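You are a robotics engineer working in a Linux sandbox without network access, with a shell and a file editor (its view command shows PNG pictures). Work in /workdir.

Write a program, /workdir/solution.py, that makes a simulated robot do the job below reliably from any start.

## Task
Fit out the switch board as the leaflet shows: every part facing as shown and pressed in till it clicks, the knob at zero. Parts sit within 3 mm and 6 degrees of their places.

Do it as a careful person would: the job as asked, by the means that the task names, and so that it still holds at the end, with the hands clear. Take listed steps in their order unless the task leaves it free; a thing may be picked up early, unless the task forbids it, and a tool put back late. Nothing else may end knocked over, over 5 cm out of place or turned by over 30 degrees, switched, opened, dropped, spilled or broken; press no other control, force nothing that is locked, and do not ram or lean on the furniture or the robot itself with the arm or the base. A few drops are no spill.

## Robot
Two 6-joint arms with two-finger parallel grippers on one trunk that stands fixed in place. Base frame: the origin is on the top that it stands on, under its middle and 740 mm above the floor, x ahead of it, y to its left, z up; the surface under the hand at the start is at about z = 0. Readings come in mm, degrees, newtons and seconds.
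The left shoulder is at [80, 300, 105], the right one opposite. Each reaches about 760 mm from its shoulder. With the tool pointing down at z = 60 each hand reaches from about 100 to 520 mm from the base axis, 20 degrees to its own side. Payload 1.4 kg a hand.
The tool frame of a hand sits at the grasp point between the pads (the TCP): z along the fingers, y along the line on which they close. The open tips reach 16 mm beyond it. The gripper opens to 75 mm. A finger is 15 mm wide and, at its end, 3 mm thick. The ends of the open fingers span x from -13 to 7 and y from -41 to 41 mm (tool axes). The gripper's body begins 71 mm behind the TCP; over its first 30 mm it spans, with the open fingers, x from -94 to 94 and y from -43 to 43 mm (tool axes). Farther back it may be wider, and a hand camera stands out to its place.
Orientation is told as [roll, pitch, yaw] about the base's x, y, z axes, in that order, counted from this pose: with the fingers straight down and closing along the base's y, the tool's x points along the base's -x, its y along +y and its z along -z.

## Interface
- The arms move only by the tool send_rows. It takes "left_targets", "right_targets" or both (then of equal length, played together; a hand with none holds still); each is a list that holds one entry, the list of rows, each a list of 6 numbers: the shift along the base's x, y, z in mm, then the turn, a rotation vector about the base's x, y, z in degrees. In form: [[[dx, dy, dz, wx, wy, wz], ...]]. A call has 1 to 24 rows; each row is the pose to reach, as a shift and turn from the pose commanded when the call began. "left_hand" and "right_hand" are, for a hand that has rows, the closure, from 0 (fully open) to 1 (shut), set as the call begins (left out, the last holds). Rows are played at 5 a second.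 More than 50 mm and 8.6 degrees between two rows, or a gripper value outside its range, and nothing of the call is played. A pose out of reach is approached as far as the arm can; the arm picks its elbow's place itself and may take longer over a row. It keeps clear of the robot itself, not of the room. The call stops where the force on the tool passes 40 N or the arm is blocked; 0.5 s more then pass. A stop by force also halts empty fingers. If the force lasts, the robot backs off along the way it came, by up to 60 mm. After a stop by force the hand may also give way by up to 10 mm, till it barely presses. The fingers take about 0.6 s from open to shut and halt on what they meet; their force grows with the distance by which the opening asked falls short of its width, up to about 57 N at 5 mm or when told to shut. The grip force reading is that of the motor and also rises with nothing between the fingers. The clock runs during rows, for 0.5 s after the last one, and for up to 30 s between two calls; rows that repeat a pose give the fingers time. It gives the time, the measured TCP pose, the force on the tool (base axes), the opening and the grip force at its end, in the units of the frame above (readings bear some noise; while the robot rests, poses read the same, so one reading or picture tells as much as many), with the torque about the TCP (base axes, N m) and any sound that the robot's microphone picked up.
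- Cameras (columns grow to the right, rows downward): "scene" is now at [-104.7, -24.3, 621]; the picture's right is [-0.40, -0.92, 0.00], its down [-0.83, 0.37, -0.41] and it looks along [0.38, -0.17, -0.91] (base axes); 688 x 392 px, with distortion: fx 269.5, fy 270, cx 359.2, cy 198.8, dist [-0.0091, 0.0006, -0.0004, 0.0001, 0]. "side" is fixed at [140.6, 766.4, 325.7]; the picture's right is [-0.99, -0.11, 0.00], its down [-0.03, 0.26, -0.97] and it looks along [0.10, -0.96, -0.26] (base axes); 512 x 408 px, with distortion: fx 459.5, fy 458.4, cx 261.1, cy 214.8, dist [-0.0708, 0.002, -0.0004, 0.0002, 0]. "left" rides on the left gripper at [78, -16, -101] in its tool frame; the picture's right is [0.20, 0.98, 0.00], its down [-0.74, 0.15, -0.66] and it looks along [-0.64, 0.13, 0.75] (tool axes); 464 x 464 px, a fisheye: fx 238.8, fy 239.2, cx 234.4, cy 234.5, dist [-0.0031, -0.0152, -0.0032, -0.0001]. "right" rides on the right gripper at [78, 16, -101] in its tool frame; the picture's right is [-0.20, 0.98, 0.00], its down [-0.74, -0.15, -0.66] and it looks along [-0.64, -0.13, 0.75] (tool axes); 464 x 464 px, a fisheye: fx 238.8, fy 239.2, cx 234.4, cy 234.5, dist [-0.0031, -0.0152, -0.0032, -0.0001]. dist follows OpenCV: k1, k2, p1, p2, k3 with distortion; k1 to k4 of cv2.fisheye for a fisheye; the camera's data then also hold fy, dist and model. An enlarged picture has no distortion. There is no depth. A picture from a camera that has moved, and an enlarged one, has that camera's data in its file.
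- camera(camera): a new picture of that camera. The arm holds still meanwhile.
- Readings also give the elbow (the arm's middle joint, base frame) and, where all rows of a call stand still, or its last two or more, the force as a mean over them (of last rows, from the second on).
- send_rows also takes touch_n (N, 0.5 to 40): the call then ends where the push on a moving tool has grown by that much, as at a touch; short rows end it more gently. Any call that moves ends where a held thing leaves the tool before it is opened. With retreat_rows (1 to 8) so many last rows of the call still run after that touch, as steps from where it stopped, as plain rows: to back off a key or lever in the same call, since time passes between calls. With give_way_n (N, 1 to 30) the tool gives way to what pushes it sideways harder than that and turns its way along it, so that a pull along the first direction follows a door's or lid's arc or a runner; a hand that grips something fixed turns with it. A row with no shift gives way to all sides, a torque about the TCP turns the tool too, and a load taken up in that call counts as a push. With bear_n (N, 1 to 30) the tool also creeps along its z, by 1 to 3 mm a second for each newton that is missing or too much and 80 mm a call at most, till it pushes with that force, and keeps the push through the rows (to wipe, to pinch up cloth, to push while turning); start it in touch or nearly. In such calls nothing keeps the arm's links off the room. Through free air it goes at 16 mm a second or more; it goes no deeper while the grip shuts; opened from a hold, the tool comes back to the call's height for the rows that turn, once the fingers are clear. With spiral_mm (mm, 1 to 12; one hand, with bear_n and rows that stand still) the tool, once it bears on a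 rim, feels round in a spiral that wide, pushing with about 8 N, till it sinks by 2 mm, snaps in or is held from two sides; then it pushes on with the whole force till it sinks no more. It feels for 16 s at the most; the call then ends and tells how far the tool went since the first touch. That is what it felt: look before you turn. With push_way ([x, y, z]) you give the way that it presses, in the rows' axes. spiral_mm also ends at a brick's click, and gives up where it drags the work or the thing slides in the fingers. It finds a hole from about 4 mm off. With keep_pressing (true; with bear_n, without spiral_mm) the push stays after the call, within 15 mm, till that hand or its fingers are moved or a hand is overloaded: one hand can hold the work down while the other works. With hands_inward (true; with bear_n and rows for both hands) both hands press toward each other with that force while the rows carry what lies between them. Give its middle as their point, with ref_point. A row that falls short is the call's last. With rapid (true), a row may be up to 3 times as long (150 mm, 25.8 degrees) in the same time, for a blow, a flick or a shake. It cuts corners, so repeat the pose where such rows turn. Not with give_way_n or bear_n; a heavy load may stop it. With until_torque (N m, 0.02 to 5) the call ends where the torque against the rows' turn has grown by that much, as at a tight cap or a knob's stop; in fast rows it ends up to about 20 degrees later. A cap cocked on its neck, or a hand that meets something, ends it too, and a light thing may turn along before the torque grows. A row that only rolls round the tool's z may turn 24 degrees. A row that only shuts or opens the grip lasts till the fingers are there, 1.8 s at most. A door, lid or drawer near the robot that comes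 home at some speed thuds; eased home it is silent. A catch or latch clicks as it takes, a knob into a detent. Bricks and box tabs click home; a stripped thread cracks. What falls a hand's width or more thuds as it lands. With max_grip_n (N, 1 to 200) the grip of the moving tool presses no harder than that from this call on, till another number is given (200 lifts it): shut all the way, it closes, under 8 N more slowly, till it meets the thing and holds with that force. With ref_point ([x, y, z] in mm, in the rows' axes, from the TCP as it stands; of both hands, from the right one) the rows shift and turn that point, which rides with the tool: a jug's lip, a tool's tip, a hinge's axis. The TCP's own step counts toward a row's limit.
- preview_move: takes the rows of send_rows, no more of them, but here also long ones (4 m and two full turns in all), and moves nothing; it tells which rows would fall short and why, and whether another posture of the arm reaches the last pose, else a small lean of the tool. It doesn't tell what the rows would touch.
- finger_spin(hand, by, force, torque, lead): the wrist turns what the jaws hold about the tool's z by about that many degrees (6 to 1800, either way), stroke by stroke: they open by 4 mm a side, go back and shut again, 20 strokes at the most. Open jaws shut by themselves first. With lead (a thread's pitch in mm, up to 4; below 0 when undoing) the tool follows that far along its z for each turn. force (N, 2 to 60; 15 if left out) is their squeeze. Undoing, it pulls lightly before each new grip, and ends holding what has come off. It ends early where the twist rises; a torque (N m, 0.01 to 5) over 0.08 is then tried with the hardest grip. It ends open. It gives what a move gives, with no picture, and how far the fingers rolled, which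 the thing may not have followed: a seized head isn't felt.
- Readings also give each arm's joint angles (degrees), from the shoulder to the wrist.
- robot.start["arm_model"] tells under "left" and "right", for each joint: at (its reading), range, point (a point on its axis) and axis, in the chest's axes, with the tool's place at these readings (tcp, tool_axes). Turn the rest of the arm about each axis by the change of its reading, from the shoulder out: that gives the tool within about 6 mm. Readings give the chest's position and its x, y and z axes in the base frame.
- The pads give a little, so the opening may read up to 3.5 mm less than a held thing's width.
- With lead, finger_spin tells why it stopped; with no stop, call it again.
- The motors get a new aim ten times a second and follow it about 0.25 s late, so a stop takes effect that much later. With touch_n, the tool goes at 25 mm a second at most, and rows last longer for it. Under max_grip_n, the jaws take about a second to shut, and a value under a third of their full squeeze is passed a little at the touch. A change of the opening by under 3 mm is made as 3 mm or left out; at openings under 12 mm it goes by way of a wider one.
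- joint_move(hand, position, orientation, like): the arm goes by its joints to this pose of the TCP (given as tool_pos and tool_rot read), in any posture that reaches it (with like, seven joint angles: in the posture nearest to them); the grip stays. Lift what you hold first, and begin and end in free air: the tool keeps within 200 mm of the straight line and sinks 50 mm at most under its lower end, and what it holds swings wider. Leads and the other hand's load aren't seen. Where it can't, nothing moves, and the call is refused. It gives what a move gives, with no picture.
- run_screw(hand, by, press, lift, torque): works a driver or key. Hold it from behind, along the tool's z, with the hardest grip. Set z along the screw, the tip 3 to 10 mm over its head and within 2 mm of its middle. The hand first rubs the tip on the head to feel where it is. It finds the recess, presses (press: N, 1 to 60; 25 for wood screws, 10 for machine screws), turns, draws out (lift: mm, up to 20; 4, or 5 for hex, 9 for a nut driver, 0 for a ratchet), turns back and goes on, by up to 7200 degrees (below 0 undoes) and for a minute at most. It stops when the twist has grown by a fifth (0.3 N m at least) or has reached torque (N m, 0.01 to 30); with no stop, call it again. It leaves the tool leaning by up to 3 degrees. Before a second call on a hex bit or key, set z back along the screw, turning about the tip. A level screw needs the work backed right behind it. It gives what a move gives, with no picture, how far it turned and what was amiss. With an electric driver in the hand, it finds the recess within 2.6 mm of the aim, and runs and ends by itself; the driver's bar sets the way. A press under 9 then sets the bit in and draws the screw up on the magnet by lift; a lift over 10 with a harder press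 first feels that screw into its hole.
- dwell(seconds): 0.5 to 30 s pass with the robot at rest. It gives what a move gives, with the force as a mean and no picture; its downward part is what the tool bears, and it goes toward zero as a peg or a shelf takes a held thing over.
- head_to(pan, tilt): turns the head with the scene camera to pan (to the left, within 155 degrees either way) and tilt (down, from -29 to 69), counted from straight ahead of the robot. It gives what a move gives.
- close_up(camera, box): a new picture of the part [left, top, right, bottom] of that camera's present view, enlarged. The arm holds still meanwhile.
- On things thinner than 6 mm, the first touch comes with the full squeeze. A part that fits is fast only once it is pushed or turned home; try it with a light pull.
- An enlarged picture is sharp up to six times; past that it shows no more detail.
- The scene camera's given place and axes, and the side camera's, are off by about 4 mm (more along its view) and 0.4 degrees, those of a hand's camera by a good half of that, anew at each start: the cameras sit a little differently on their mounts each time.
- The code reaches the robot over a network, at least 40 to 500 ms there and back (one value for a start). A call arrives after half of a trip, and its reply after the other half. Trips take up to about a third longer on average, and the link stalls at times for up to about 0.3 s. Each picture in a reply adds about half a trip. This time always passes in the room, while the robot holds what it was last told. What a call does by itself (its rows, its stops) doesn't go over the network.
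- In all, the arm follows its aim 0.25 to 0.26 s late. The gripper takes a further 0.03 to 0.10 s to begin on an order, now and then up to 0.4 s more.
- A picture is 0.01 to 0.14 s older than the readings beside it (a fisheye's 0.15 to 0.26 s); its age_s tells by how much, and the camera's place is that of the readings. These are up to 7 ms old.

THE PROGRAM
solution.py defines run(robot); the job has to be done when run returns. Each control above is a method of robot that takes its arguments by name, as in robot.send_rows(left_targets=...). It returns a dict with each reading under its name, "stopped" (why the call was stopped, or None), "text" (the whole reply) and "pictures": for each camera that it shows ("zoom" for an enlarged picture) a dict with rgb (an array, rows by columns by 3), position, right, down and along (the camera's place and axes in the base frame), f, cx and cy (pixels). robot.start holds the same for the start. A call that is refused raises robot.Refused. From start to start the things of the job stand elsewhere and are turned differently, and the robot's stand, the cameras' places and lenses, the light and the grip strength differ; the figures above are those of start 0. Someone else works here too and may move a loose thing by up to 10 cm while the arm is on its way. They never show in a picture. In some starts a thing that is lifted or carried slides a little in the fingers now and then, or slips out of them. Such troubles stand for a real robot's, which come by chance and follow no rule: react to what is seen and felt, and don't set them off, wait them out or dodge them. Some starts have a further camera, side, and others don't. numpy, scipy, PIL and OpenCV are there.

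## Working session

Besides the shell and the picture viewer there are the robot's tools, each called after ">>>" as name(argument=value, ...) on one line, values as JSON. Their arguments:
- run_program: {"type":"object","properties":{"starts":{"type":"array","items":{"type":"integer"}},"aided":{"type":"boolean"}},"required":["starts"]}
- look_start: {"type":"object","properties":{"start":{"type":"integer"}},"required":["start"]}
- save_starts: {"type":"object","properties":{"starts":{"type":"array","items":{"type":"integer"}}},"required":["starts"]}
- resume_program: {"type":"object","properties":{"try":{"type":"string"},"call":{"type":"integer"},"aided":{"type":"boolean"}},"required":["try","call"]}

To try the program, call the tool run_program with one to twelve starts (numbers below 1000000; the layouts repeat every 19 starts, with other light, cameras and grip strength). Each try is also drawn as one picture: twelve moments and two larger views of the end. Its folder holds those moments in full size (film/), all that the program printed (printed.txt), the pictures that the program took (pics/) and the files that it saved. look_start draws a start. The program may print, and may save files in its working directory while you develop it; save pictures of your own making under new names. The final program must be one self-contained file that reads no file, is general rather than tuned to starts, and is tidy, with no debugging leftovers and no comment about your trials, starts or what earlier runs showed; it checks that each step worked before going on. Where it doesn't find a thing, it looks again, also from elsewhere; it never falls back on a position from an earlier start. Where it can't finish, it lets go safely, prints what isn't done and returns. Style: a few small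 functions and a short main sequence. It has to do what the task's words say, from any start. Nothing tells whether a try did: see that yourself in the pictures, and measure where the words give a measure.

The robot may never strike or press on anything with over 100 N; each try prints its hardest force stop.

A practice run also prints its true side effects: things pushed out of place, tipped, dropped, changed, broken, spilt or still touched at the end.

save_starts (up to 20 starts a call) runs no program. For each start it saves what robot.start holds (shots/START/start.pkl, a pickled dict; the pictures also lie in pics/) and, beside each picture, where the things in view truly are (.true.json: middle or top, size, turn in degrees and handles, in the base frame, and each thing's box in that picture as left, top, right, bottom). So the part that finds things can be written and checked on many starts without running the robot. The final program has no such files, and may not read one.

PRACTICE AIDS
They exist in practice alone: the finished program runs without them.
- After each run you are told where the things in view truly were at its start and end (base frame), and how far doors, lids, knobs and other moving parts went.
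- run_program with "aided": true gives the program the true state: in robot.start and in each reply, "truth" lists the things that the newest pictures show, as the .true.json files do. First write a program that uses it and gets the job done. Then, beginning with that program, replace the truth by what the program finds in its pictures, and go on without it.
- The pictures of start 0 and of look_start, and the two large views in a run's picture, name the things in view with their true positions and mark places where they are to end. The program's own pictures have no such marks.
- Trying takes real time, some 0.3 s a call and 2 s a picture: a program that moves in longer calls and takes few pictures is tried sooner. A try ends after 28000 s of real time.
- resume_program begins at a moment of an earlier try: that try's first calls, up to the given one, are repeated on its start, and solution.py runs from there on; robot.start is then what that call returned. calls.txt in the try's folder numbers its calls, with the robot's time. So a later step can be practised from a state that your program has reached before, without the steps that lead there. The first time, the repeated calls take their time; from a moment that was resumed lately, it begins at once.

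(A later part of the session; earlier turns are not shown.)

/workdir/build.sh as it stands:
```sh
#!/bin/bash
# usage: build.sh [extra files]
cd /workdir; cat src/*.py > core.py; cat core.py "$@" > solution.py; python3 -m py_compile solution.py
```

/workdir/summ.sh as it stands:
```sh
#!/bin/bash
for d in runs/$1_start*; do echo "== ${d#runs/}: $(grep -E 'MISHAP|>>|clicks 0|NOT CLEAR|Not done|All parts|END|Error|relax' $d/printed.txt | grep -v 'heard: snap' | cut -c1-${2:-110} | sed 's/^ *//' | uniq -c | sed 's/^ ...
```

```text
                                                                                                                                                                                                                                                                                                                                                                                                                                                                                                                                                                                                                                                                                                                                                                                                                                                                                                                                                                                                                                                                                                                                                                                                                                                                                                                                                                                                                                                                                                                                                                                                                                                                                                                                                                                                                                                                                                                                      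                                                                                                                                                                                                                                                                                                                                                                                                                                                                                                                                                                                                                                                            .
```

```bash
cd /workdir && ./build.sh exp/trace.py && python3 - <<'EOF'
import cv2,numpy as np,glob
ims=[]
for L in range(19):
    f=glob.glob(f'runs/02[23]_start{L}/**/leaf.png',recursive=True)[0]
    im=cv2.imread(f); im=cv2.resize(im,(480,408),interpolation=cv2.INTER_AREA); cv2.putText(im,str(L),(5,25),0,0.9,(0,0,255),2); ims.append(im)
print(cv2.imread(f).shape)
ims.append(ims[0]*0)
cv2.imwrite('pics/leafs.png',np.vstack([np.hstack(ims[i:i+5]) for i in range(0,20,5)]))
EOF
```

```text
(389, 688, 3)
```

View /workdir/pics/leafs.png

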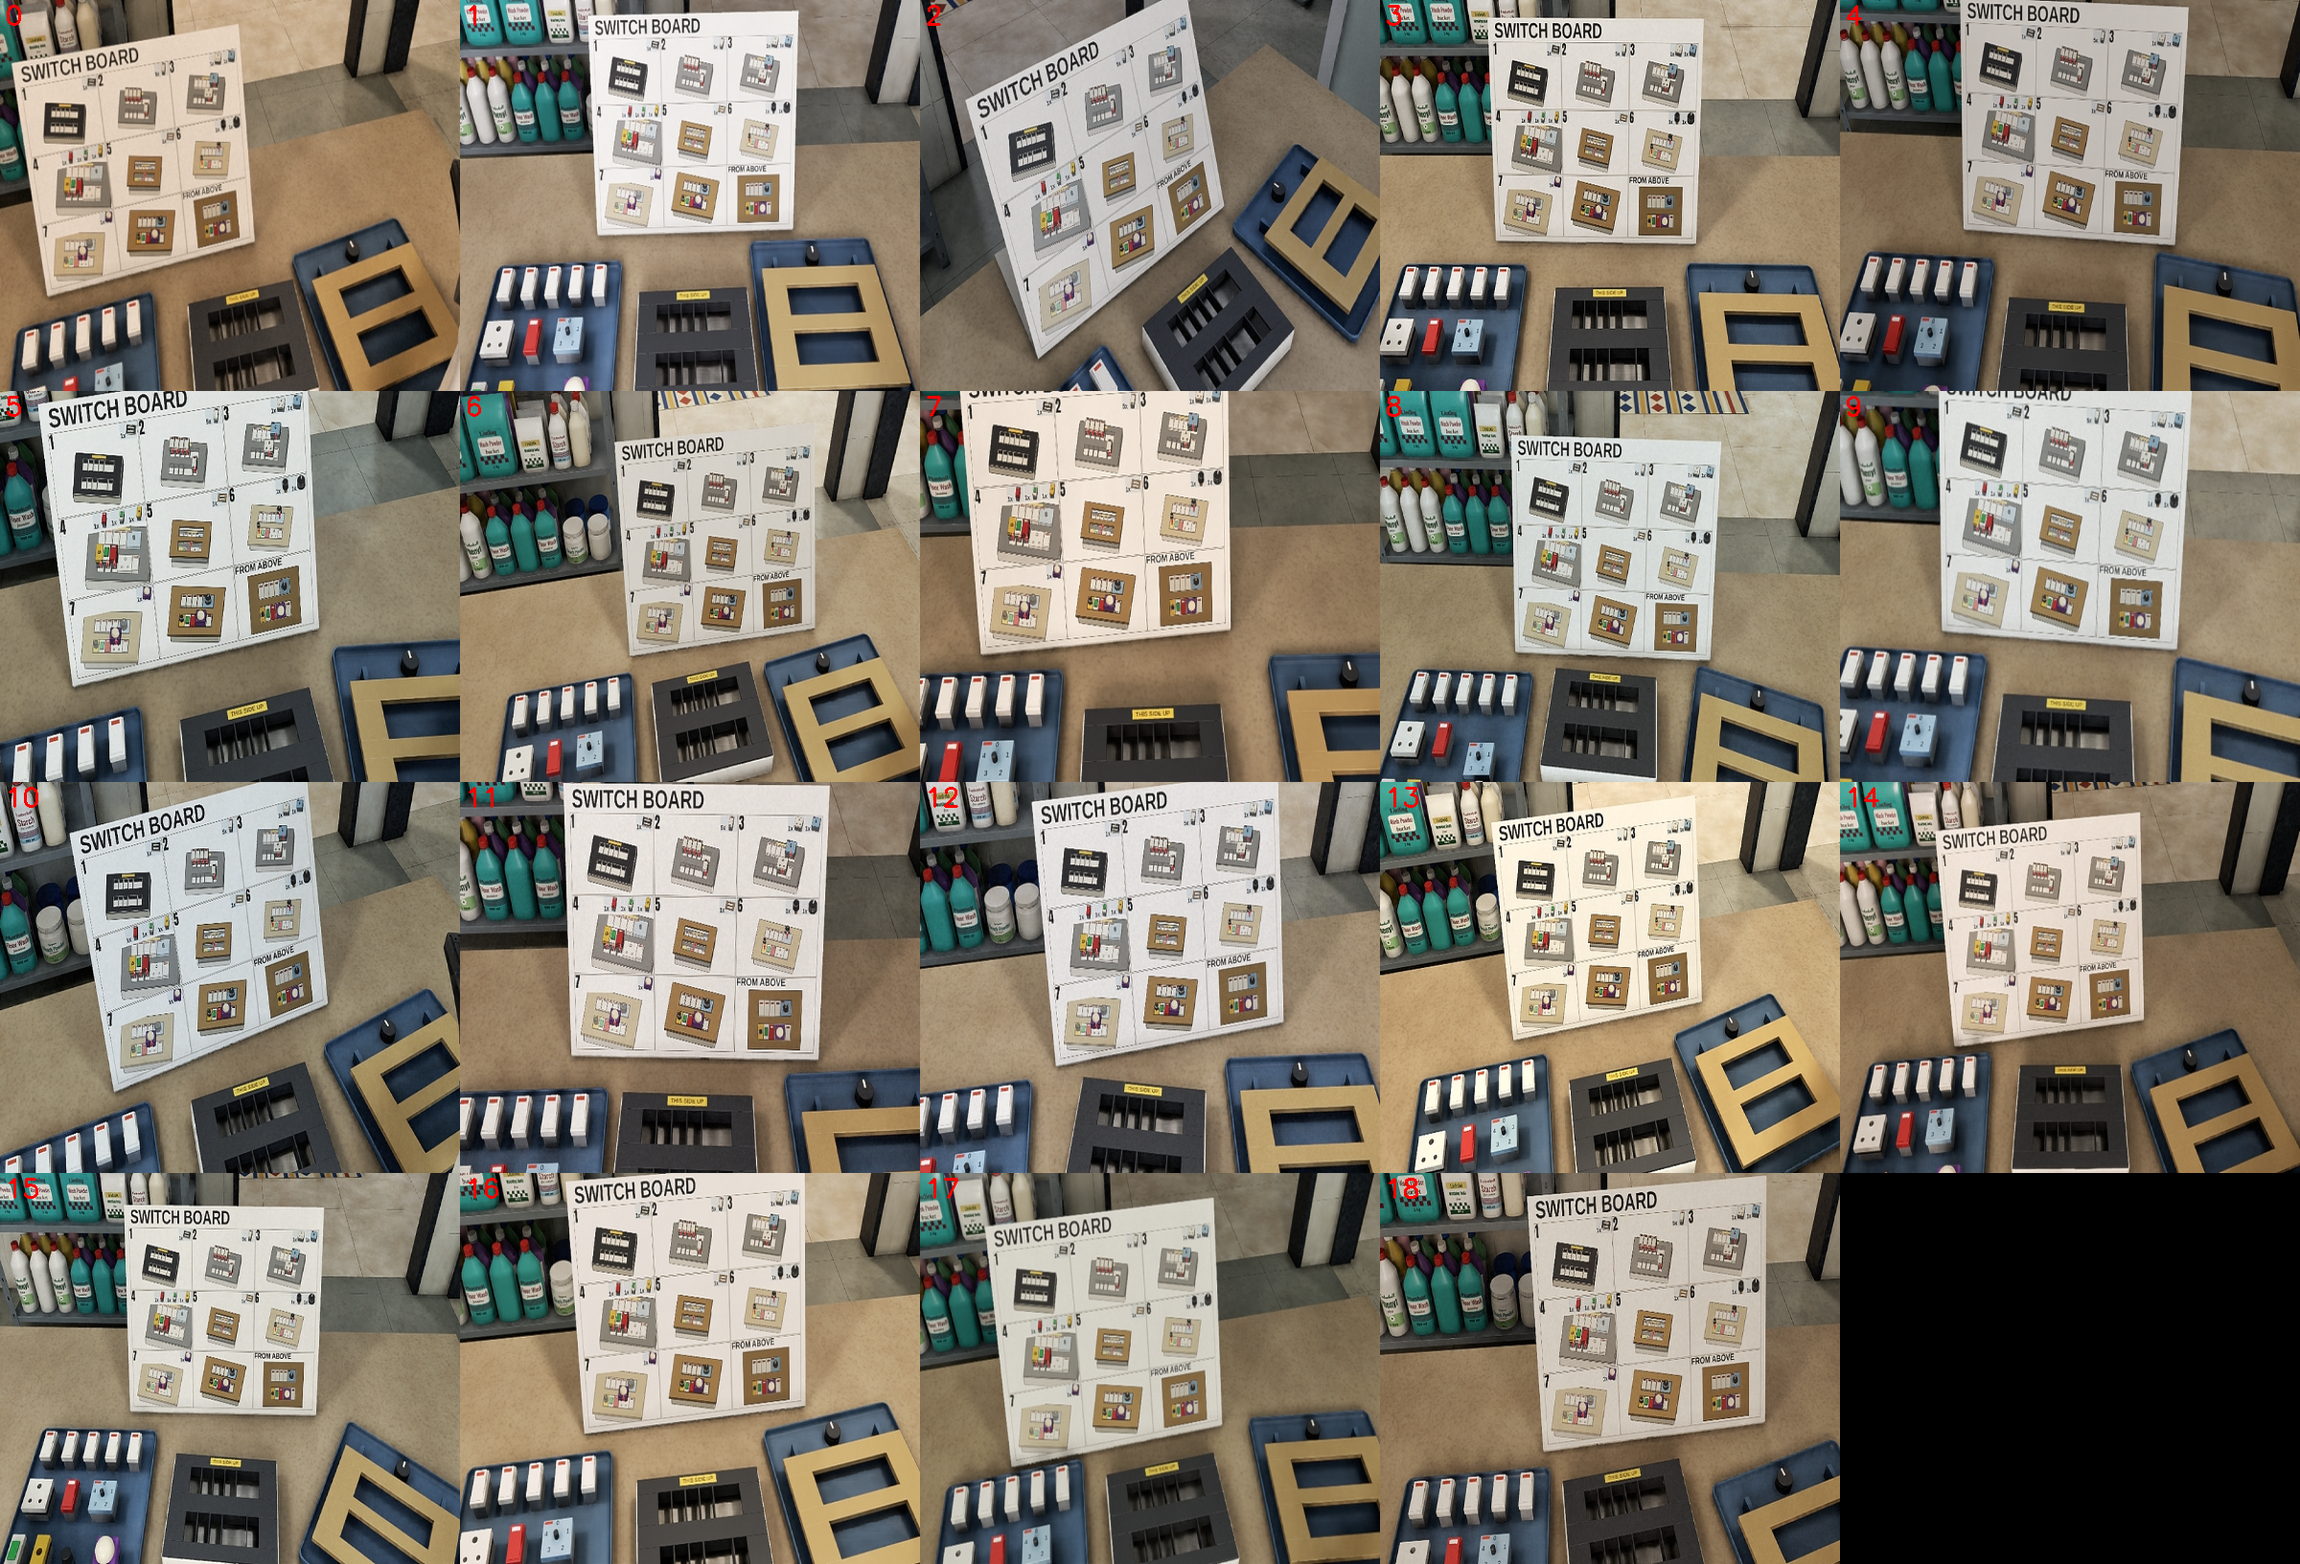

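>>> run_program(starts=[228,229,233,234,236,238,240,241,243,245,246,249])

```text
start 228: the program ran to its end; ended at 1020 s after 683 calls; force stops 0; side effects: none; picture: runs/024_start228/film.png
truly, at the start (base frame, mm): surface box middle [304.0, -138.0, 19.0], turned -93.0 degrees; switch module middle [390.0, 233.0, 23.0], turned -90.0 degrees; switch module middle [390.0, 189.0, 23.0], turned -90.0 degrees; switch module middle [390.0, 145.0, 23.0], turned -90.0 degrees; switch module middle [390.0, 101.0, 23.0], turned -90.0 degrees; switch module middle [390.0, 57.0, 23.0], turned -90.0 degrees; fan regulator module middle [310.0, 101.0, 26.0], turned -90.0 degrees; socket module middle [310.0, 225.0, 21.0], turned -90.0 degrees; fuse module middle [230.0, 191.0, 21.0], turned -90.0 degrees; pilot lamp module middle [230.0, 235.0, 22.0], turned -90.0 degrees; geyser switch module middle [310.0, 163.0, 23.0], turned -90.0 degrees; cover plate middle [290.0, -394.0, 28.0], turned -86.0 degrees; regulator knob middle [408.0, -386.0, 13.0], turned -86.0 degrees; fuse carrier middle [230.0, 145.0, 21.0], turned -90.0 degrees; night lamp middle [230.0, 75.0, 32.0], turned -90.0 degrees; cover plate tray middle [310.0, -392.0, 12.0], turned -86.0 degrees
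truly, at the end (base frame, mm): surface box middle [310.0, -138.0, 19.0], turned -92.0 degrees; switch module middle [273.0, -193.0, 33.0], turned -92.0 degrees; switch module middle [343.0, -150.0, 33.0], turned -92.0 degrees; switch module middle [344.0, -128.0, 33.0], turned -92.0 degrees; switch module middle [345.0, -106.0, 33.0], turned -92.0 degrees; switch module middle [346.0, -83.0, 33.0], turned -92.0 degrees; fan regulator module middle [342.0, -184.0, 36.0], turned -92.0 degrees; socket module middle [275.0, -159.0, 31.0], turned -93.0 degrees; fuse module middle [278.0, -80.0, 31.0], turned -92.0 degrees; pilot lamp module middle [277.0, -103.0, 32.0], turned -92.0 degrees; geyser switch module middle [276.0, -125.0, 33.0], turned -92.0 degrees; cover plate middle [310.0, -138.0, 42.0], turned -92.0 degrees; regulator knob middle [342.0, -184.0, 56.0], turned -93.0 degrees; fuse carrier middle [278.0, -80.0, 48.0], turned -91.0 degrees; night lamp middle [275.0, -159.0, 58.0], turned -93.0 degrees; cover plate tray middle [310.0, -392.0, 12.0], turned -86.0 degrees
                                                                                                                                                                                                                                                                                                                                                                                                                                                                                                                                                                                                                                                                                                                                                                                                                                                                                                                                                                                                                                                                                                                                                                                                                                                                                                                                                    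                                                                                                                                                                                                                                                                                                                                                                                                                                                                                                                                                                                                                                                                                                                                                                                                                                                                                                                                                                                                                                                                                                                                                                                                                                              .

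start 229: the program ran to its end; ended at 957 s after 674 calls; force stops 0; side effects: none; picture: runs/024_start229/film.png
truly, at the start (base frame, mm): surface box middle [340.0, -20.0, 19.0], turned -90.0 degrees; switch module middle [440.0, 333.0, 23.0], turned -90.0 degrees; switch module middle [440.0, 289.0, 23.0], turned -90.0 degrees; switch module middle [440.0, 245.0, 23.0], turned -90.0 degrees; switch module middle [440.0, 201.0, 23.0], turned -90.0 degrees; switch module middle [440.0, 157.0, 23.0], turned -90.0 degrees; fan regulator module middle [360.0, 201.0, 26.0], turned -90.0 degrees; socket module middle [360.0, 325.0, 21.0], turned -90.0 degrees; fuse module middle [280.0, 291.0, 21.0], turned -90.0 degrees; pilot lamp module middle [280.0, 335.0, 22.0], turned -90.0 degrees; geyser switch module middle [360.0, 263.0, 23.0], turned -90.0 degrees; cover plate middle [363.0, -264.0, 28.0], turned -90.0 degrees; regulator knob middle [481.0, -265.0, 13.0], turned -90.0 degrees; fuse carrier middle [280.0, 245.0, 21.0], turned -90.0 degrees; night lamp middle [280.0, 175.0, 32.0], turned -90.0 degrees; cover plate tray middle [383.0, -264.0, 12.0], turned -90.0 degrees
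truly, at the end (base frame, mm): surface box middle [340.0, -20.0, 19.0], turned -90.0 degrees; switch module middle [306.0, -76.0, 33.0], turned -90.0 degrees; switch module middle [374.0, -31.0, 33.0], turned -90.0 degrees; switch module middle [374.0, -8.0, 33.0], turned -90.0 degrees; switch module middle [374.0, 14.0, 33.0], turned -90.0 degrees; switch module middle [374.0, 37.0, 33.0], turned -90.0 degrees; fan regulator module middle [374.0, -65.0, 36.0], turned -90.0 degrees; socket module middle [306.0, -42.0, 31.0], turned -90.0 degrees; fuse module middle [306.0, 37.0, 31.0], turned -89.0 degrees; pilot lamp module middle [306.0, 14.0, 32.0], turned -90.0 degrees; geyser switch module middle [306.0, -8.0, 33.0], turned -90.0 degrees; cover plate middle [340.0, -20.0, 42.0], turned -90.0 degrees; regulator knob middle [374.0, -65.0, 56.0], turned -90.0 degrees; fuse carrier middle [306.0, 37.0, 49.0], turned -89.0 degrees; night lamp middle [306.0, -42.0, 58.0], turned -90.0 degrees; cover plate tray middle [383.0, -264.0, 12.0], turned -90.0 degrees
                                                                                                                                                                                                                                                                                                                                                                                                                                                                                                                                                                                                                                                                                                                                                                                                                                                                                                                                                                                                                                                                                                                                                                                                                                                                                                                                                                       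                                                                                                                                                                                                                                                                                                                                                                                                                                                                                                                                                                                                                                                                                                                                                                                                                                                                                                                                                                                                                                                                                                                                                                                                                           .

start 233: the program ran to its end; ended at 1254 s after 707 calls; force stops 0; side effects: none; picture: runs/024_start233/film.png
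truly, at the start (base frame, mm): surface box middle [311.0, -135.0, 19.0], turned -91.0 degrees; switch module middle [390.0, 233.0, 23.0], turned -90.0 degrees; switch module middle [390.0, 189.0, 23.0], turned -90.0 degrees; switch module middle [390.0, 145.0, 23.0], turned -90.0 degrees; switch module middle [390.0, 101.0, 23.0], turned -90.0 degrees; switch module middle [390.0, 57.0, 23.0], turned -90.0 degrees; fan regulator module middle [310.0, 101.0, 26.0], turned -90.0 degrees; socket module middle [310.0, 225.0, 21.0], turned -90.0 degrees; fuse module middle [230.0, 191.0, 21.0], turned -90.0 degrees; pilot lamp module middle [230.0, 235.0, 22.0], turned -90.0 degrees; geyser switch module middle [310.0, 163.0, 23.0], turned -90.0 degrees; cover plate middle [278.0, -397.0, 28.0], turned -100.0 degrees; regulator knob middle [395.0, -418.0, 13.0], turned -100.0 degrees; fuse carrier middle [230.0, 145.0, 21.0], turned -90.0 degrees; night lamp middle [230.0, 75.0, 32.0], turned -90.0 degrees; cover plate tray middle [298.0, -401.0, 12.0], turned -100.0 degrees
truly, at the end (base frame, mm): surface box middle [311.0, -135.0, 19.0], turned -91.0 degrees; switch module middle [276.0, -190.0, 33.0], turned -91.0 degrees; switch module middle [345.0, -147.0, 33.0], turned -91.0 degrees; switch module middle [345.0, -124.0, 33.0], turned -91.0 degrees; switch module middle [346.0, -102.0, 33.0], turned -91.0 degrees; switch module middle [346.0, -79.0, 33.0], turned -91.0 degrees; fan regulator module middle [344.0, -180.0, 36.0], turned -91.0 degrees; socket module middle [277.0, -156.0, 31.0], turned -91.0 degrees; fuse module middle [278.0, -78.0, 31.0], turned -90.0 degrees; pilot lamp module middle [278.0, -100.0, 32.0], turned -91.0 degrees; geyser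 switch module middle [277.0, -123.0, 33.0], turned -91.0 degrees; cover plate middle [311.0, -135.0, 42.0], turned -91.0 degrees; regulator knob middle [344.0, -180.0, 56.0], turned -92.0 degrees; fuse carrier middle [278.0, -78.0, 48.0], turned -90.0 degrees; night lamp middle [277.0, -156.0, 58.0], turned -91.0 degrees; cover plate tray middle [298.0, -401.0, 12.0], turned -100.0 degrees
                                                                                                                                                                                                                                                                                                                                                                                                                                                                                                                                                                                                                                                                                                                                                                                                                                                                                                                                                                                                                                                                                                                                                                                                                                                                                                                                                                                                                                                                                                                                                                                                                                                                                                                                                                                                                                                                                                                                                                                                                                                                                      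                                                                                                                                                                                                                                                                                                                                                                                                                                                                                                            .

start 234: the program ran to its end; ended at 1122 s after 807 calls; force stops 0; side effects: none; picture: runs/024_start234/film.png
truly, at the start (base frame, mm): surface box middle [374.0, -118.0, 19.0], turned -89.0 degrees; switch module middle [445.0, 235.0, 23.0], turned -90.0 degrees; switch module middle [445.0, 191.0, 23.0], turned -90.0 degrees; switch module middle [445.0, 147.0, 23.0], turned -90.0 degrees; switch module middle [445.0, 103.0, 23.0], turned -90.0 degrees; switch module middle [445.0, 59.0, 23.0], turned -90.0 degrees; fan regulator module middle [365.0, 103.0, 26.0], turned -90.0 degrees; socket module middle [365.0, 227.0, 21.0], turned -90.0 degrees; fuse module middle [285.0, 193.0, 21.0], turned -90.0 degrees; pilot lamp module middle [285.0, 237.0, 22.0], turned -90.0 degrees; geyser switch module middle [365.0, 165.0, 23.0], turned -90.0 degrees; cover plate middle [325.0, -388.0, 28.0], turned -85.0 degrees; regulator knob middle [443.0, -378.0, 13.0], turned -85.0 degrees; fuse carrier middle [285.0, 147.0, 21.0], turned -90.0 degrees; night lamp middle [285.0, 77.0, 32.0], turned -90.0 degrees; cover plate tray middle [345.0, -386.0, 12.0], turned -85.0 degrees
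truly, at the end (base frame, mm): surface box middle [374.0, -118.0, 19.0], turned -88.0 degrees; switch module middle [342.0, -175.0, 33.0], turned -88.0 degrees; switch module middle [409.0, -129.0, 33.0], turned -88.0 degrees; switch module middle [408.0, -106.0, 33.0], turned -88.0 degrees; switch module middle [407.0, -84.0, 33.0], turned -88.0 degrees; switch module middle [407.0, -61.0, 33.0], turned -88.0 degrees; fan regulator module middle [409.0, -162.0, 36.0], turned -89.0 degrees; socket module middle [341.0, -142.0, 31.0], turned -88.0 degrees; fuse module middle [339.0, -63.0, 31.0], turned -88.0 degrees; pilot lamp module middle [339.0, -85.0, 32.0], turned -88.0 degrees; geyser switch module middle [340.0, -108.0, 33.0], turned -88.0 degrees; cover plate middle [374.0, -118.0, 42.0], turned -89.0 degrees; regulator knob middle [409.0, -162.0, 56.0], turned -87.0 degrees; fuse carrier middle [339.0, -63.0, 48.0], turned -89.0 degrees; night lamp middle [341.0, -142.0, 58.0], turned -88.0 degrees; cover plate tray middle [345.0, -386.0, 12.0], turned -85.0 degrees
                                                                                                                                                                                                                                                                                                                                                                                                                                                                                                                                                                                                                                                                                                                                                                                                                                                                                                                                                                                                                                                                                                                                                                                                                                                                                                                                                      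                                                                                                                                                                                                                                                                                                                                                                                                                                                                                                                                                                                                                                                                                                                                                                                                                                                                                                                                                                                                                                                                                                                                                                                                                                            .

start 236: the program ran to its end; ended at 996 s after 597 calls; force stops 0; side effects: none; picture: runs/024_start236/film.png
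truly, at the start (base frame, mm): surface box middle [396.0, 26.0, 19.0], turned -93.0 degrees; switch module middle [440.0, 383.0, 23.0], turned -90.0 degrees; switch module middle [440.0, 339.0, 23.0], turned -90.0 degrees; switch module middle [440.0, 295.0, 23.0], turned -90.0 degrees; switch module middle [440.0, 251.0, 23.0], turned -90.0 degrees; switch module middle [440.0, 207.0, 23.0], turned -90.0 degrees; fan regulator module middle [360.0, 251.0, 26.0], turned -90.0 degrees; socket module middle [360.0, 375.0, 21.0], turned -90.0 degrees; fuse module middle [280.0, 341.0, 21.0], turned -90.0 degrees; pilot lamp module middle [280.0, 385.0, 22.0], turned -90.0 degrees; geyser switch module middle [360.0, 313.0, 23.0], turned -90.0 degrees; cover plate middle [335.0, -249.0, 28.0], turned -106.0 degrees; regulator knob middle [449.0, -281.0, 13.0], turned -106.0 degrees; fuse carrier middle [280.0, 295.0, 21.0], turned -90.0 degrees; night lamp middle [280.0, 225.0, 32.0], turned -90.0 degrees; module tray middle [360.0, 295.0, 11.0], turned -90.0 degrees
truly, at the end (base frame, mm): surface box middle [395.0, 25.0, 19.0], turned -94.0 degrees; switch module middle [358.0, -29.0, 33.0], turned -94.0 degrees; switch module middle [428.0, 12.0, 33.0], turned -94.0 degrees; switch module middle [430.0, 34.0, 33.0], turned -94.0 degrees; switch module middle [431.0, 56.0, 33.0], turned -94.0 degrees; switch module middle [433.0, 79.0, 33.0], turned -94.0 degrees; fan regulator module middle [426.0, -22.0, 36.0], turned -94.0 degrees; socket module middle [360.0, 5.0, 31.0], turned -94.0 degrees; fuse module middle [365.0, 83.0, 31.0], turned -94.0 degrees; pilot lamp module middle [364.0, 61.0, 32.0], turned -94.0 degrees; geyser switch module middle [362.0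, 38.0, 33.0], turned -94.0 degrees; cover plate middle [395.0, 25.0, 42.0], turned -94.0 degrees; regulator knob middle [426.0, -22.0, 56.0], turned -93.0 degrees; fuse carrier middle [365.0, 83.0, 48.0], turned -92.0 degrees; night lamp middle [360.0, 5.0, 58.0], turned -94.0 degrees; module tray middle [360.0, 295.0, 11.0], turned -90.0 degrees
                                                                                                                                                                                                                                                                                                                                                                                                                                                                                                                                                                                                                                                                                                                                                                                                                                                                                                                                                                                                                                                                                                                                                                                                                                                                                                                                                                                                                                                                                                                                                                                                                                                                                                                                                                                                                                                                                                                                                                                                                                                                                                                                  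                                                                                                                                                                                                                                                                                                                                                                                                                                                                .

start 238: the program ran to its end; ended at 966 s after 664 calls; force stops 0; side effects: none; picture: runs/024_start238/film.png
truly, at the start (base frame, mm): surface box middle [319.0, -191.0, 19.0], turned -92.0 degrees; switch module middle [390.0, 183.0, 23.0], turned -90.0 degrees; switch module middle [390.0, 139.0, 23.0], turned -90.0 degrees; switch module middle [390.0, 95.0, 23.0], turned -90.0 degrees; switch module middle [390.0, 51.0, 23.0], turned -90.0 degrees; switch module middle [390.0, 7.0, 23.0], turned -90.0 degrees; fan regulator module middle [310.0, 51.0, 26.0], turned -90.0 degrees; socket module middle [310.0, 175.0, 21.0], turned -90.0 degrees; fuse module middle [230.0, 141.0, 21.0], turned -90.0 degrees; pilot lamp module middle [230.0, 185.0, 22.0], turned -90.0 degrees; geyser switch module middle [310.0, 113.0, 23.0], turned -90.0 degrees; cover plate middle [288.0, -486.0, 28.0], turned -84.0 degrees; regulator knob middle [406.0, -472.0, 13.0], turned -84.0 degrees; fuse carrier middle [230.0, 95.0, 21.0], turned -90.0 degrees; night lamp middle [230.0, 25.0, 32.0], turned -90.0 degrees; switch board leaflet middle [581.0, -178.0, 133.0], turned -88.0 degrees
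truly, at the end (base frame, mm): surface box middle [320.0, -191.0, 19.0], turned -92.0 degrees; switch module middle [284.0, -246.0, 33.0], turned -92.0 degrees; switch module middle [353.0, -204.0, 33.0], turned -92.0 degrees; switch module middle [354.0, -181.0, 33.0], turned -92.0 degrees; switch module middle [355.0, -159.0, 33.0], turned -92.0 degrees; switch module middle [356.0, -136.0, 33.0], turned -92.0 degrees; fan regulator module middle [352.0, -237.0, 36.0], turned -92.0 degrees; socket module middle [285.0, -213.0, 31.0], turned -92.0 degrees; fuse module middle [288.0, -134.0, 31.0], turned -92.0 degrees; pilot lamp module middle [287.0, -156.0, 32.0], turned -92.0 degrees; geyser switch module middle [286.0, -179.0, 33.0], turned -92.0 degrees; cover plate middle [320.0, -191.0, 42.0], turned -92.0 degrees; regulator knob middle [352.0, -237.0, 56.0], turned -92.0 degrees; fuse carrier middle [288.0, -134.0, 48.0], turned -90.0 degrees; night lamp middle [285.0, -213.0, 58.0], turned -92.0 degrees; cover plate tray middle [309.0, -480.0, 12.0], turned -83.0 degrees
                                                                                                                                                                                                                                                                                                                                                                                                                                                                                                                                                                                                                                                                                                                                                                                                                                                                                                                                                                                                                                                                                                                                                                                                                                                                                                                                                 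                                                                                                                                                                                                                                                                                                                                                                                                                                                                                                                                                                                                                                                                                                                                                                                                                                                                                                                                                                                                                                                                                                                                                                                                                                                 .

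start 240: the program ran to its end; ended at 1032 s after 710 calls; force stops 0; side effects: none; picture: runs/024_start240/film.png
truly, at the start (base frame, mm): surface box middle [369.0, -48.0, 19.0], turned -103.0 degrees; switch module middle [449.0, 334.0, 23.0], turned -91.0 degrees; switch module middle [448.0, 290.0, 23.0], turned -91.0 degrees; switch module middle [448.0, 246.0, 23.0], turned -91.0 degrees; switch module middle [447.0, 202.0, 23.0], turned -91.0 degrees; switch module middle [447.0, 158.0, 23.0], turned -91.0 degrees; fan regulator module middle [367.0, 203.0, 26.0], turned -91.0 degrees; socket module middle [369.0, 327.0, 21.0], turned -91.0 degrees; fuse module middle [288.0, 294.0, 21.0], turned -91.0 degrees; pilot lamp module middle [289.0, 338.0, 22.0], turned -91.0 degrees; geyser switch module middle [368.0, 265.0, 23.0], turned -91.0 degrees; cover plate middle [320.0, -321.0, 28.0], turned -96.0 degrees; regulator knob middle [438.0, -333.0, 13.0], turned -96.0 degrees; fuse carrier middle [288.0, 248.0, 21.0], turned -91.0 degrees; night lamp middle [287.0, 178.0, 32.0], turned -91.0 degrees; module tray middle [368.0, 247.0, 11.0], turned -91.0 degrees
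truly, at the end (base frame, mm): surface box middle [369.0, -48.0, 19.0], turned -103.0 degrees; switch module middle [323.0, -95.0, 33.0], turned -103.0 degrees; switch module middle [399.0, -67.0, 33.0], turned -103.0 degrees; switch module middle [405.0, -45.0, 33.0], turned -103.0 degrees; switch module middle [410.0, -23.0, 33.0], turned -103.0 degrees; switch module middle [415.0, -1.0, 33.0], turned -103.0 degrees; fan regulator module middle [392.0, -100.0, 36.0], turned -103.0 degrees; socket module middle [331.0, -62.0, 31.0], turned -103.0 degrees; fuse module middle [349.0, 15.0, 31.0], turned -103.0 degrees; pilot lamp module middle [344.0, -7.0, 32.0], turned -103.0 degrees; geyser switch module middle [338.0, -29.0, 33.0], turned -103.0 degrees; cover plate middle [369.0, -48.0, 42.0], turned -104.0 degrees; regulator knob middle [392.0, -100.0, 56.0], turned -103.0 degrees; fuse carrier middle [349.0, 15.0, 48.0], turned -104.0 degrees; night lamp middle [331.0, -62.0, 58.0], turned -103.0 degrees; cover plate tray middle [340.0, -323.0, 12.0], turned -96.0 degrees
                                                                                                                                                                                                                                                                                                                                                                                                                                                                                                                                                                                                                                                                                                                                                                                                                                                                                                                                                                                                                                                                                                                                                                                                                                                                                                                                                   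                                                                                                                                                                                                                                                                                                                                                                                                                                                                                                                                                                                                                                                                                                                                                                                                                                                                                                                                                                                                                                                                                                                                                                                                                                               .

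start 241: the program ran to its end; ended at 1049 s after 754 calls; force stops 0; side effects: none; picture: runs/024_start241/film.png
truly, at the start (base frame, mm): surface box middle [340.0, -120.0, 19.0], turned -90.0 degrees; switch module middle [440.0, 233.0, 23.0], turned -90.0 degrees; switch module middle [440.0, 189.0, 23.0], turned -90.0 degrees; switch module middle [440.0, 145.0, 23.0], turned -90.0 degrees; switch module middle [440.0, 101.0, 23.0], turned -90.0 degrees; switch module middle [440.0, 57.0, 23.0], turned -90.0 degrees; fan regulator module middle [360.0, 101.0, 26.0], turned -90.0 degrees; socket module middle [360.0, 225.0, 21.0], turned -90.0 degrees; fuse module middle [280.0, 191.0, 21.0], turned -90.0 degrees; pilot lamp module middle [280.0, 235.0, 22.0], turned -90.0 degrees; geyser switch module middle [360.0, 163.0, 23.0], turned -90.0 degrees; cover plate middle [347.0, -391.0, 28.0], turned -80.0 degrees; regulator knob middle [464.0, -371.0, 13.0], turned -80.0 degrees; fuse carrier middle [280.0, 145.0, 21.0], turned -90.0 degrees; night lamp middle [280.0, 75.0, 32.0], turned -90.0 degrees; cover plate tray middle [367.0, -388.0, 12.0], turned -80.0 degrees
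truly, at the end (base frame, mm): surface box middle [340.0, -120.0, 19.0], turned -90.0 degrees; switch module middle [306.0, -177.0, 33.0], turned -90.0 degrees; switch module middle [374.0, -132.0, 33.0], turned -90.0 degrees; switch module middle [374.0, -109.0, 33.0], turned -90.0 degrees; switch module middle [374.0, -87.0, 33.0], turned -90.0 degrees; switch module middle [374.0, -64.0, 33.0], turned -90.0 degrees; fan regulator module middle [374.0, -165.0, 36.0], turned -90.0 degrees; socket module middle [306.0, -143.0, 31.0], turned -90.0 degrees; fuse module middle [306.0, -64.0, 31.0], turned -89.0 degrees; pilot lamp module middle [306.0, -87.0, 32.0], turned -90.0 degrees; geyser switch module middle [306.0, -109.0, 33.0], turned -90.0 degrees; cover plate middle [340.0, -120.0, 42.0], turned -90.0 degrees; regulator knob middle [374.0, -165.0, 56.0], turned -90.0 degrees; fuse carrier middle [306.0, -64.0, 49.0], turned -90.0 degrees; night lamp middle [306.0, -143.0, 58.0], turned -90.0 degrees; cover plate tray middle [367.0, -388.0, 12.0], turned -80.0 degrees
                                                                                                                                                                                                                                                                                                                                                                                                                                                                                                                                                                                                                                                                                                                                                                                                                                                                                                                                                                                                                                                                                                                                                                                                                                                                                                                                                      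                                                                                                                                                                                                                                                                                                                                                                                                                                                                                                                                                                                                                                                                                                                                                                                                                                                                                                                                                                                                                                                                                                                                                                                                                                            .

start 243: the program ran to its end; ended at 912 s after 622 calls; force stops 0; side effects: none; picture: runs/024_start243/film.png
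truly, at the start (base frame, mm): surface box middle [349.0, 24.0, 19.0], turned -93.0 degrees; switch module middle [440.0, 383.0, 23.0], turned -90.0 degrees; switch module middle [440.0, 339.0, 23.0], turned -90.0 degrees; switch module middle [440.0, 295.0, 23.0], turned -90.0 degrees; switch module middle [440.0, 251.0, 23.0], turned -90.0 degrees; switch module middle [440.0, 207.0, 23.0], turned -90.0 degrees; fan regulator module middle [360.0, 251.0, 26.0], turned -90.0 degrees; socket module middle [360.0, 375.0, 21.0], turned -90.0 degrees; fuse module middle [280.0, 341.0, 21.0], turned -90.0 degrees; pilot lamp module middle [280.0, 385.0, 22.0], turned -90.0 degrees; geyser switch module middle [360.0, 313.0, 23.0], turned -90.0 degrees; cover plate middle [325.0, -275.0, 28.0], turned -122.0 degrees; regulator knob middle [425.0, -337.0, 13.0], turned -122.0 degrees; fuse carrier middle [280.0, 295.0, 21.0], turned -90.0 degrees; night lamp middle [280.0, 225.0, 32.0], turned -90.0 degrees; module tray middle [360.0, 295.0, 11.0], turned -90.0 degrees
truly, at the end (base frame, mm): surface box middle [349.0, 25.0, 19.0], turned -93.0 degrees; switch module middle [312.0, -30.0, 33.0], turned -93.0 degrees; switch module middle [383.0, 12.0, 33.0], turned -93.0 degrees; switch module middle [384.0, 34.0, 33.0], turned -93.0 degrees; switch module middle [385.0, 57.0, 33.0], turned -93.0 degrees; switch module middle [386.0, 79.0, 33.0], turned -93.0 degrees; fan regulator module middle [381.0, -22.0, 36.0], turned -93.0 degrees; socket module middle [314.0, 4.0, 31.0], turned -93.0 degrees; fuse module middle [318.0, 82.0, 31.0], turned -93.0 degrees; pilot lamp module middle [317.0, 60.0, 32.0], turned -93.0 degrees; geyser switch module middle [316.0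, 37.0, 33.0], turned -93.0 degrees; cover plate middle [349.0, 25.0, 42.0], turned -93.0 degrees; regulator knob middle [381.0, -22.0, 56.0], turned -92.0 degrees; fuse carrier middle [318.0, 82.0, 48.0], turned -94.0 degrees; night lamp middle [314.0, 4.0, 58.0], turned -92.0 degrees; cover plate tray middle [341.0, -285.0, 12.0], turned -122.0 degrees
                                                                                                                                                                                                                                                                                                                                                                                                                                                                                                                                                                                                                                                                                                                                                                                                                                                                                                                                                                                                                                                                                                                                                                                                                                                                                                                                                                                                                                                                                                                                                                                                                                                                                                                                                                                                                                                                                                                                                                                                                                                                                                                           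                                                                                                                                                                                                                                                                                                                                                                                                                                                                       .

start 245: the program ran to its end; ended at 1089 s after 727 calls; force stops 0; side effects: none; picture: runs/024_start245/film.png
truly, at the start (base frame, mm): surface box middle [360.0, -122.0, 19.0], turned -90.0 degrees; switch module middle [440.0, 233.0, 23.0], turned -90.0 degrees; switch module middle [440.0, 189.0, 23.0], turned -90.0 degrees; switch module middle [440.0, 145.0, 23.0], turned -90.0 degrees; switch module middle [440.0, 101.0, 23.0], turned -90.0 degrees; switch module middle [440.0, 57.0, 23.0], turned -90.0 degrees; fan regulator module middle [360.0, 101.0, 26.0], turned -90.0 degrees; socket module middle [360.0, 225.0, 21.0], turned -90.0 degrees; fuse module middle [280.0, 191.0, 21.0], turned -90.0 degrees; pilot lamp module middle [280.0, 235.0, 22.0], turned -90.0 degrees; geyser switch module middle [360.0, 163.0, 23.0], turned -90.0 degrees; cover plate middle [338.0, -424.0, 28.0], turned -97.0 degrees; regulator knob middle [455.0, -437.0, 13.0], turned -97.0 degrees; fuse carrier middle [280.0, 145.0, 21.0], turned -90.0 degrees; night lamp middle [280.0, 75.0, 32.0], turned -90.0 degrees; cover plate tray middle [358.0, -426.0, 12.0], turned -97.0 degrees
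truly, at the end (base frame, mm): surface box middle [361.0, -121.0, 19.0], turned -90.0 degrees; switch module middle [327.0, -177.0, 33.0], turned -90.0 degrees; switch module middle [395.0, -133.0, 33.0], turned -90.0 degrees; switch module middle [395.0, -110.0, 33.0], turned -90.0 degrees; switch module middle [395.0, -88.0, 33.0], turned -90.0 degrees; switch module middle [395.0, -65.0, 33.0], turned -90.0 degrees; fan regulator module middle [395.0, -167.0, 36.0], turned -90.0 degrees; socket module middle [327.0, -144.0, 31.0], turned -90.0 degrees; fuse module middle [327.0, -65.0, 31.0], turned -90.0 degrees; pilot lamp module middle [327.0, -87.0, 32.0], turned -90.0 degrees; geyser switch module middle [327.0, -110.0, 33.0], turned -90.0 degrees; cover plate middle [361.0, -121.0, 42.0], turned -91.0 degrees; regulator knob middle [395.0, -167.0, 56.0], turned -92.0 degrees; fuse carrier middle [327.0, -65.0, 48.0], turned -91.0 degrees; night lamp middle [327.0, -144.0, 58.0], turned -90.0 degrees; cover plate tray middle [358.0, -426.0, 12.0], turned -97.0 degrees
                                                                                                                                                                                                                                                                                                                                                                                                                                                                                                                                                                                                                                                                                                                                                                                                                                                                                                                                                                                                                                                                                                                                                                                                                                                                                                                                                      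                                                                                                                                                                                                                                                                                                                                                                                                                                                                                                                                                                                                                                                                                                                                                                                                                                                                                                                                                                                                                                                                                                                                                                                                                                            .

start 246: the program ran to its end; ended at 986 s after 678 calls; force stops 0; side effects: none; picture: runs/024_start246/film.png
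truly, at the start (base frame, mm): surface box middle [381.0, -61.0, 19.0], turned -84.0 degrees; switch module middle [440.0, 283.0, 23.0], turned -90.0 degrees; switch module middle [440.0, 239.0, 23.0], turned -90.0 degrees; switch module middle [440.0, 195.0, 23.0], turned -90.0 degrees; switch module middle [440.0, 151.0, 23.0], turned -90.0 degrees; switch module middle [440.0, 107.0, 23.0], turned -90.0 degrees; fan regulator module middle [360.0, 151.0, 26.0], turned -90.0 degrees; socket module middle [360.0, 275.0, 21.0], turned -90.0 degrees; fuse module middle [280.0, 241.0, 21.0], turned -90.0 degrees; pilot lamp module middle [280.0, 285.0, 22.0], turned -90.0 degrees; geyser switch module middle [360.0, 213.0, 23.0], turned -90.0 degrees; cover plate middle [325.0, -362.0, 28.0], turned -77.0 degrees; regulator knob middle [440.0, -334.0, 13.0], turned -77.0 degrees; fuse carrier middle [280.0, 195.0, 21.0], turned -90.0 degrees; night lamp middle [280.0, 125.0, 32.0], turned -90.0 degrees; cover plate tray middle [345.0, -357.0, 12.0], turned -77.0 degrees
truly, at the end (base frame, mm): surface box middle [383.0, -61.0, 19.0], turned -84.0 degrees; switch module middle [354.0, -120.0, 33.0], turned -85.0 degrees; switch module middle [417.0, -69.0, 33.0], turned -84.0 degrees; switch module middle [415.0, -46.0, 33.0], turned -84.0 degrees; switch module middle [413.0, -24.0, 33.0], turned -84.0 degrees; switch module middle [411.0, -1.0, 33.0], turned -84.0 degrees; fan regulator module middle [421.0, -102.0, 36.0], turned -84.0 degrees; socket module middle [351.0, -86.0, 31.0], turned -84.0 degrees; fuse module middle [343.0, -8.0, 31.0], turned -85.0 degrees; pilot lamp module middle [345.0, -30.0, 32.0], turned -84.0 degrees; geyser switch module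 middle [348.0, -53.0, 33.0], turned -84.0 degrees; cover plate middle [383.0, -61.0, 42.0], turned -85.0 degrees; regulator knob middle [421.0, -102.0, 56.0], turned -84.0 degrees; fuse carrier middle [343.0, -8.0, 48.0], turned -85.0 degrees; night lamp middle [351.0, -86.0, 58.0], turned -85.0 degrees; cover plate tray middle [345.0, -357.0, 12.0], turned -77.0 degrees
                                                                                                                                                                                                                                                                                                                                                                                                                                                                                                                                                                                                                                                                                                                                                                                                                                                                                                                                                                                                                                                                                                                                                                                                                                                                                                                                                                                                                                                                                                                                                                                                                                                                                                                                                                                                                                                                                                                                                                                                                                                                                                         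                                                                                                                                                                                                                                                                                                                                                                                                                                                                                         .

start 249: the program ran to its end; ended at 1199 s after 804 calls; force stops 0; side effects: none; picture: runs/024_start249/film.png
truly, at the start (base frame, mm): surface box middle [385.0, -76.0, 19.0], turned -49.0 degrees; switch module middle [182.0, 228.0, 23.0], turned -45.0 degrees; switch module middle [213.0, 197.0, 23.0], turned -45.0 degrees; switch module middle [244.0, 166.0, 23.0], turned -45.0 degrees; switch module middle [275.0, 135.0, 23.0], turned -45.0 degrees; switch module middle [306.0, 104.0, 23.0], turned -45.0 degrees; fan regulator module middle [218.0, 78.0, 26.0], turned -45.0 degrees; socket module middle [131.0, 166.0, 21.0], turned -45.0 degrees; fuse module middle [98.0, 86.0, 21.0], turned -45.0 degrees; pilot lamp module middle [67.0, 117.0, 22.0], turned -45.0 degrees; geyser switch module middle [175.0, 122.0, 23.0], turned -45.0 degrees; cover plate middle [568.0, -304.0, 28.0], turned -39.0 degrees; regulator knob middle [643.0, -213.0, 13.0], turned -39.0 degrees; fuse carrier middle [131.0, 53.0, 21.0], turned -45.0 degrees; night lamp middle [180.0, 4.0, 32.0], turned -45.0 degrees; cover plate tray middle [580.0, -289.0, 12.0], turned -39.0 degrees
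truly, at the end (base frame, mm): surface box middle [385.0, -75.0, 19.0], turned -49.0 degrees; switch module middle [396.0, -140.0, 33.0], turned -49.0 degrees; switch module middle [418.0, -62.0, 33.0], turned -49.0 degrees; switch module middle [404.0, -45.0, 33.0], turned -50.0 degrees; switch module middle [389.0, -28.0, 33.0], turned -49.0 degrees; switch module middle [374.0, -11.0, 33.0], turned -49.0 degrees; fan regulator module middle [440.0, -87.0, 36.0], turned -49.0 degrees; socket module middle [374.0, -115.0, 31.0], turned -50.0 degrees; fuse module middle [323.0, -55.0, 31.0], turned -49.0 degrees; pilot lamp module middle [337.0, -72.0, 32.0], turned -49.0 degrees; geyser switch module middle [352.0, -89.0, 33.0], turned -49.0 degrees; cover plate middle [385.0, -75.0, 42.0], turned -49.0 degrees; regulator knob middle [440.0, -87.0, 56.0], turned -49.0 degrees; fuse carrier middle [323.0, -55.0, 48.0], turned -52.0 degrees; night lamp middle [374.0, -115.0, 58.0], turned -50.0 degrees; module tray middle [187.0, 110.0, 11.0], turned -45.0 degrees
                                                                                                                                                                                                                                                                                                                                                                                                                                                                                                                                                                                                                                                                                                                                                                                                                                                                                                                                                                                                                                                                                                                                                                                                                                                                                                                                                                   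                                                                                                                                                                                                                                                                                                                                                                                                                                                                                                                                                                                                                                                                                                                                                                                                                                                                                                                                                                                                                                                                                                                                                                                                                               .
```

```bash
cd /workdir && ./summ.sh 024 120 10; diff -r src /tmp/src_v5 && echo same
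```

```text
== 024_start228: MISHAP 108.3 the switch isn't where it was|MISHAP 871.5 the cover lies on top of its place|MISHAP 883.6 the fingers missed the cover|All parts have clicked home.|END 1019.5|
== 024_start229: MISHAP 164.9 the switch isn't where it was|All parts have clicked home.|END 956.9|
== 024_start233: MISHAP 128.2 the switch isn't where it was|All parts have clicked home.|END 1253.5|
== 024_start234: All parts have clicked home.|END 1122.1|
== 024_start236: All parts have clicked home.|END 996.2|
== 024_start238: All parts have clicked home.|END 965.6|
== 024_start240: All parts have clicked home.|END 1032.2|
== 024_start241: All parts have clicked home.|END 1049.4|
== 024_start243: All parts have clicked home.|END 911.4|
== 024_start245: All parts have clicked home.|END 1088.8|
== 024_start246: All parts have clicked home.|END 985.6|
== 024_start249: 9 NOT CLEAR left|All parts have clicked home.|END 1198.7|
same
```

```bash
cd /workdir && awk '/PART cover/,/PART carrier/' runs/024_start228/printed.txt | cut -c1-170
```

```text
PART cover 0 0 t 831.4
  pick right 2 0 [ 289.4  -385.97   25.69] opening 39.5
    #215 look 0.71 [-1.83 -1.28  1.95 -0.02  0.39 -0.83]
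   approach [ -0.06  -1.16 -67.96  -0.31   0.74   0.72] ('cover', 0.58, 515)
    #216 look 0.74 [ 1.28 -0.9   0.44  0.19 -0.09  0.9 ]
   align [-2.68  1.89  0.61 -0.5   0.11 -0.64] ('cover', 0.65, 435)
    #217 look 0.72 [-0.35  0.25 -0.25  0.1   0.15 -0.02]
   align [ 0.94 -0.17  0.56 -0.28  0.16  0.22] ('cover', 0.63, 437)
    #218 look 0.75 [-0.21 -0.29  0.03 -0.02 -0.02 -0.03]
   descend [-0.64  0.44  0.12  0.11 -0.01 -0.17] ('cover', 0.67, 424)
   width 20.8
    #219 examine 0.68 [ 9.3   0.11 -0.5   0.08 -0.06  0.05] cam [ 0.4  -0.46 -0.26] sq [0.11 0.08 0.05]
    #220 look 0.77 [ 0.   -0.92 -0.8   0.37 -0.58  0.43]
    #221 examine 0.77 [ 0.05 -0.05  0.04  0.01  0.06  0.1 ] cam [-0.08 -0.04  0.05] sq [0.06 0.09 0.15]
   approach [  1.99  -1.04 -25.37  -0.31   0.38  -0.55] ('box', 0.78, 867)
    #222 look 0.8 [ 0.29  0.48  0.24 -0.12  0.33 -0.06]
    #223 examine 0.74 [ 0.02  0.11 -0.14  0.18 -0.04 -0.07] cam [ 0.13 -0.01 -0.01] sq [0.17 0.27 0.09]
   align [ 0.14 -0.08 -0.59  0.09 -0.17 -0.05] ('box', 0.81, 701)
    #224 look 0.78 [ 0.04  0.11  0.09 -0.19  0.1  -0.27]
    #225 examine 0.73 [ 0.04  0.04 -0.02 -0.02 -0.07  0.01] cam [ 0.02  0.02 -0.21] sq [0.22 0.25 0.09]
   insert [-0.58 -0.47  0.05  0.12 -0.33 -0.14] ('box', 0.82, 658)
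    #226 look 0.76 [ 0.16  0.32  0.53 -0.12 -0.04  0.26]
    #227 examine 0.68 [ 0.09 -0.27  0.27 -0.39  0.02  0.02] cam [0.   0.02 0.03] sq [-0.06 -0.14  0.11]
   insert [-0.46 -0.11  1.89  0.04 -0.51  0.28] ('box', 0.79, 550)
    #228 look 0.5 [-0.37  0.36 -0.28  0.22 -0.27  0.22]
   lies False [ 1.    0.81  6.18 -0.38 -2.7  -0.08]
MISHAP 871.5 the cover lies on top of its place
the cover lies on top of its place
    #229 look 0.49 [-0.29 -0.4   0.14 -0.04  0.07  0.01]
   lies False [ 0.99  0.82  6.2  -0.35 -2.68 -0.06]
  pick right 14 0 [ 304.45 -137.17   43.76] opening 39.5
    #230 look 0.71 [-1.01 -1.28  0.06 -0.52  0.46 -0.12]
   approach [  2.08   1.41 -49.45   0.32   0.22  -0.32] ('cover', 0.61, 451)
    #231 look 0.68 [ 0.39  0.07 -0.31  0.41  0.01  0.02]
   align [-0.54 -0.06 -0.72 -0.16  0.24  0.27] ('cover', 0.51, 416)
    #232 look 0.64 [-0.14 -0.21  0.09 -0.14 -0.17  0.  ]
   descend [ 1.05  0.69 -0.2   0.23 -0.23  0.4 ] ('cover', 0.44, 404)
MISHAP 883.6 the fingers missed the cover
the fingers missed the cover
    #233 look 0.51 [-4.58 -0.08 -0.51  0.07  0.2  -0.67]
   lies True [1.37 0.58 2.35 0.13 1.59 0.43]
  press
    #234 look 0.68 [-0.98 -1.64  0.32  0.07 -0.01 -0.43]
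   align [ 0.21  1.78  0.06 -0.14  0.08  0.53] ('box', 0.68, 1194)
   push 10 True [-0.09  0.69 -0.55] [ 1.7  0.  13.8]
   push 15 True [ 0.57  0.68 -0.05] [ 0.   0.1 16.7]
   >> 897.7 heard: snap
   push 20 True [1.58 1.36 1.65] [ 1.1  1.4 20.6]
   clicks 1 right 14 [0.9 0.8 0.5]
PART carrier -2.5 -1 t 901.1
```

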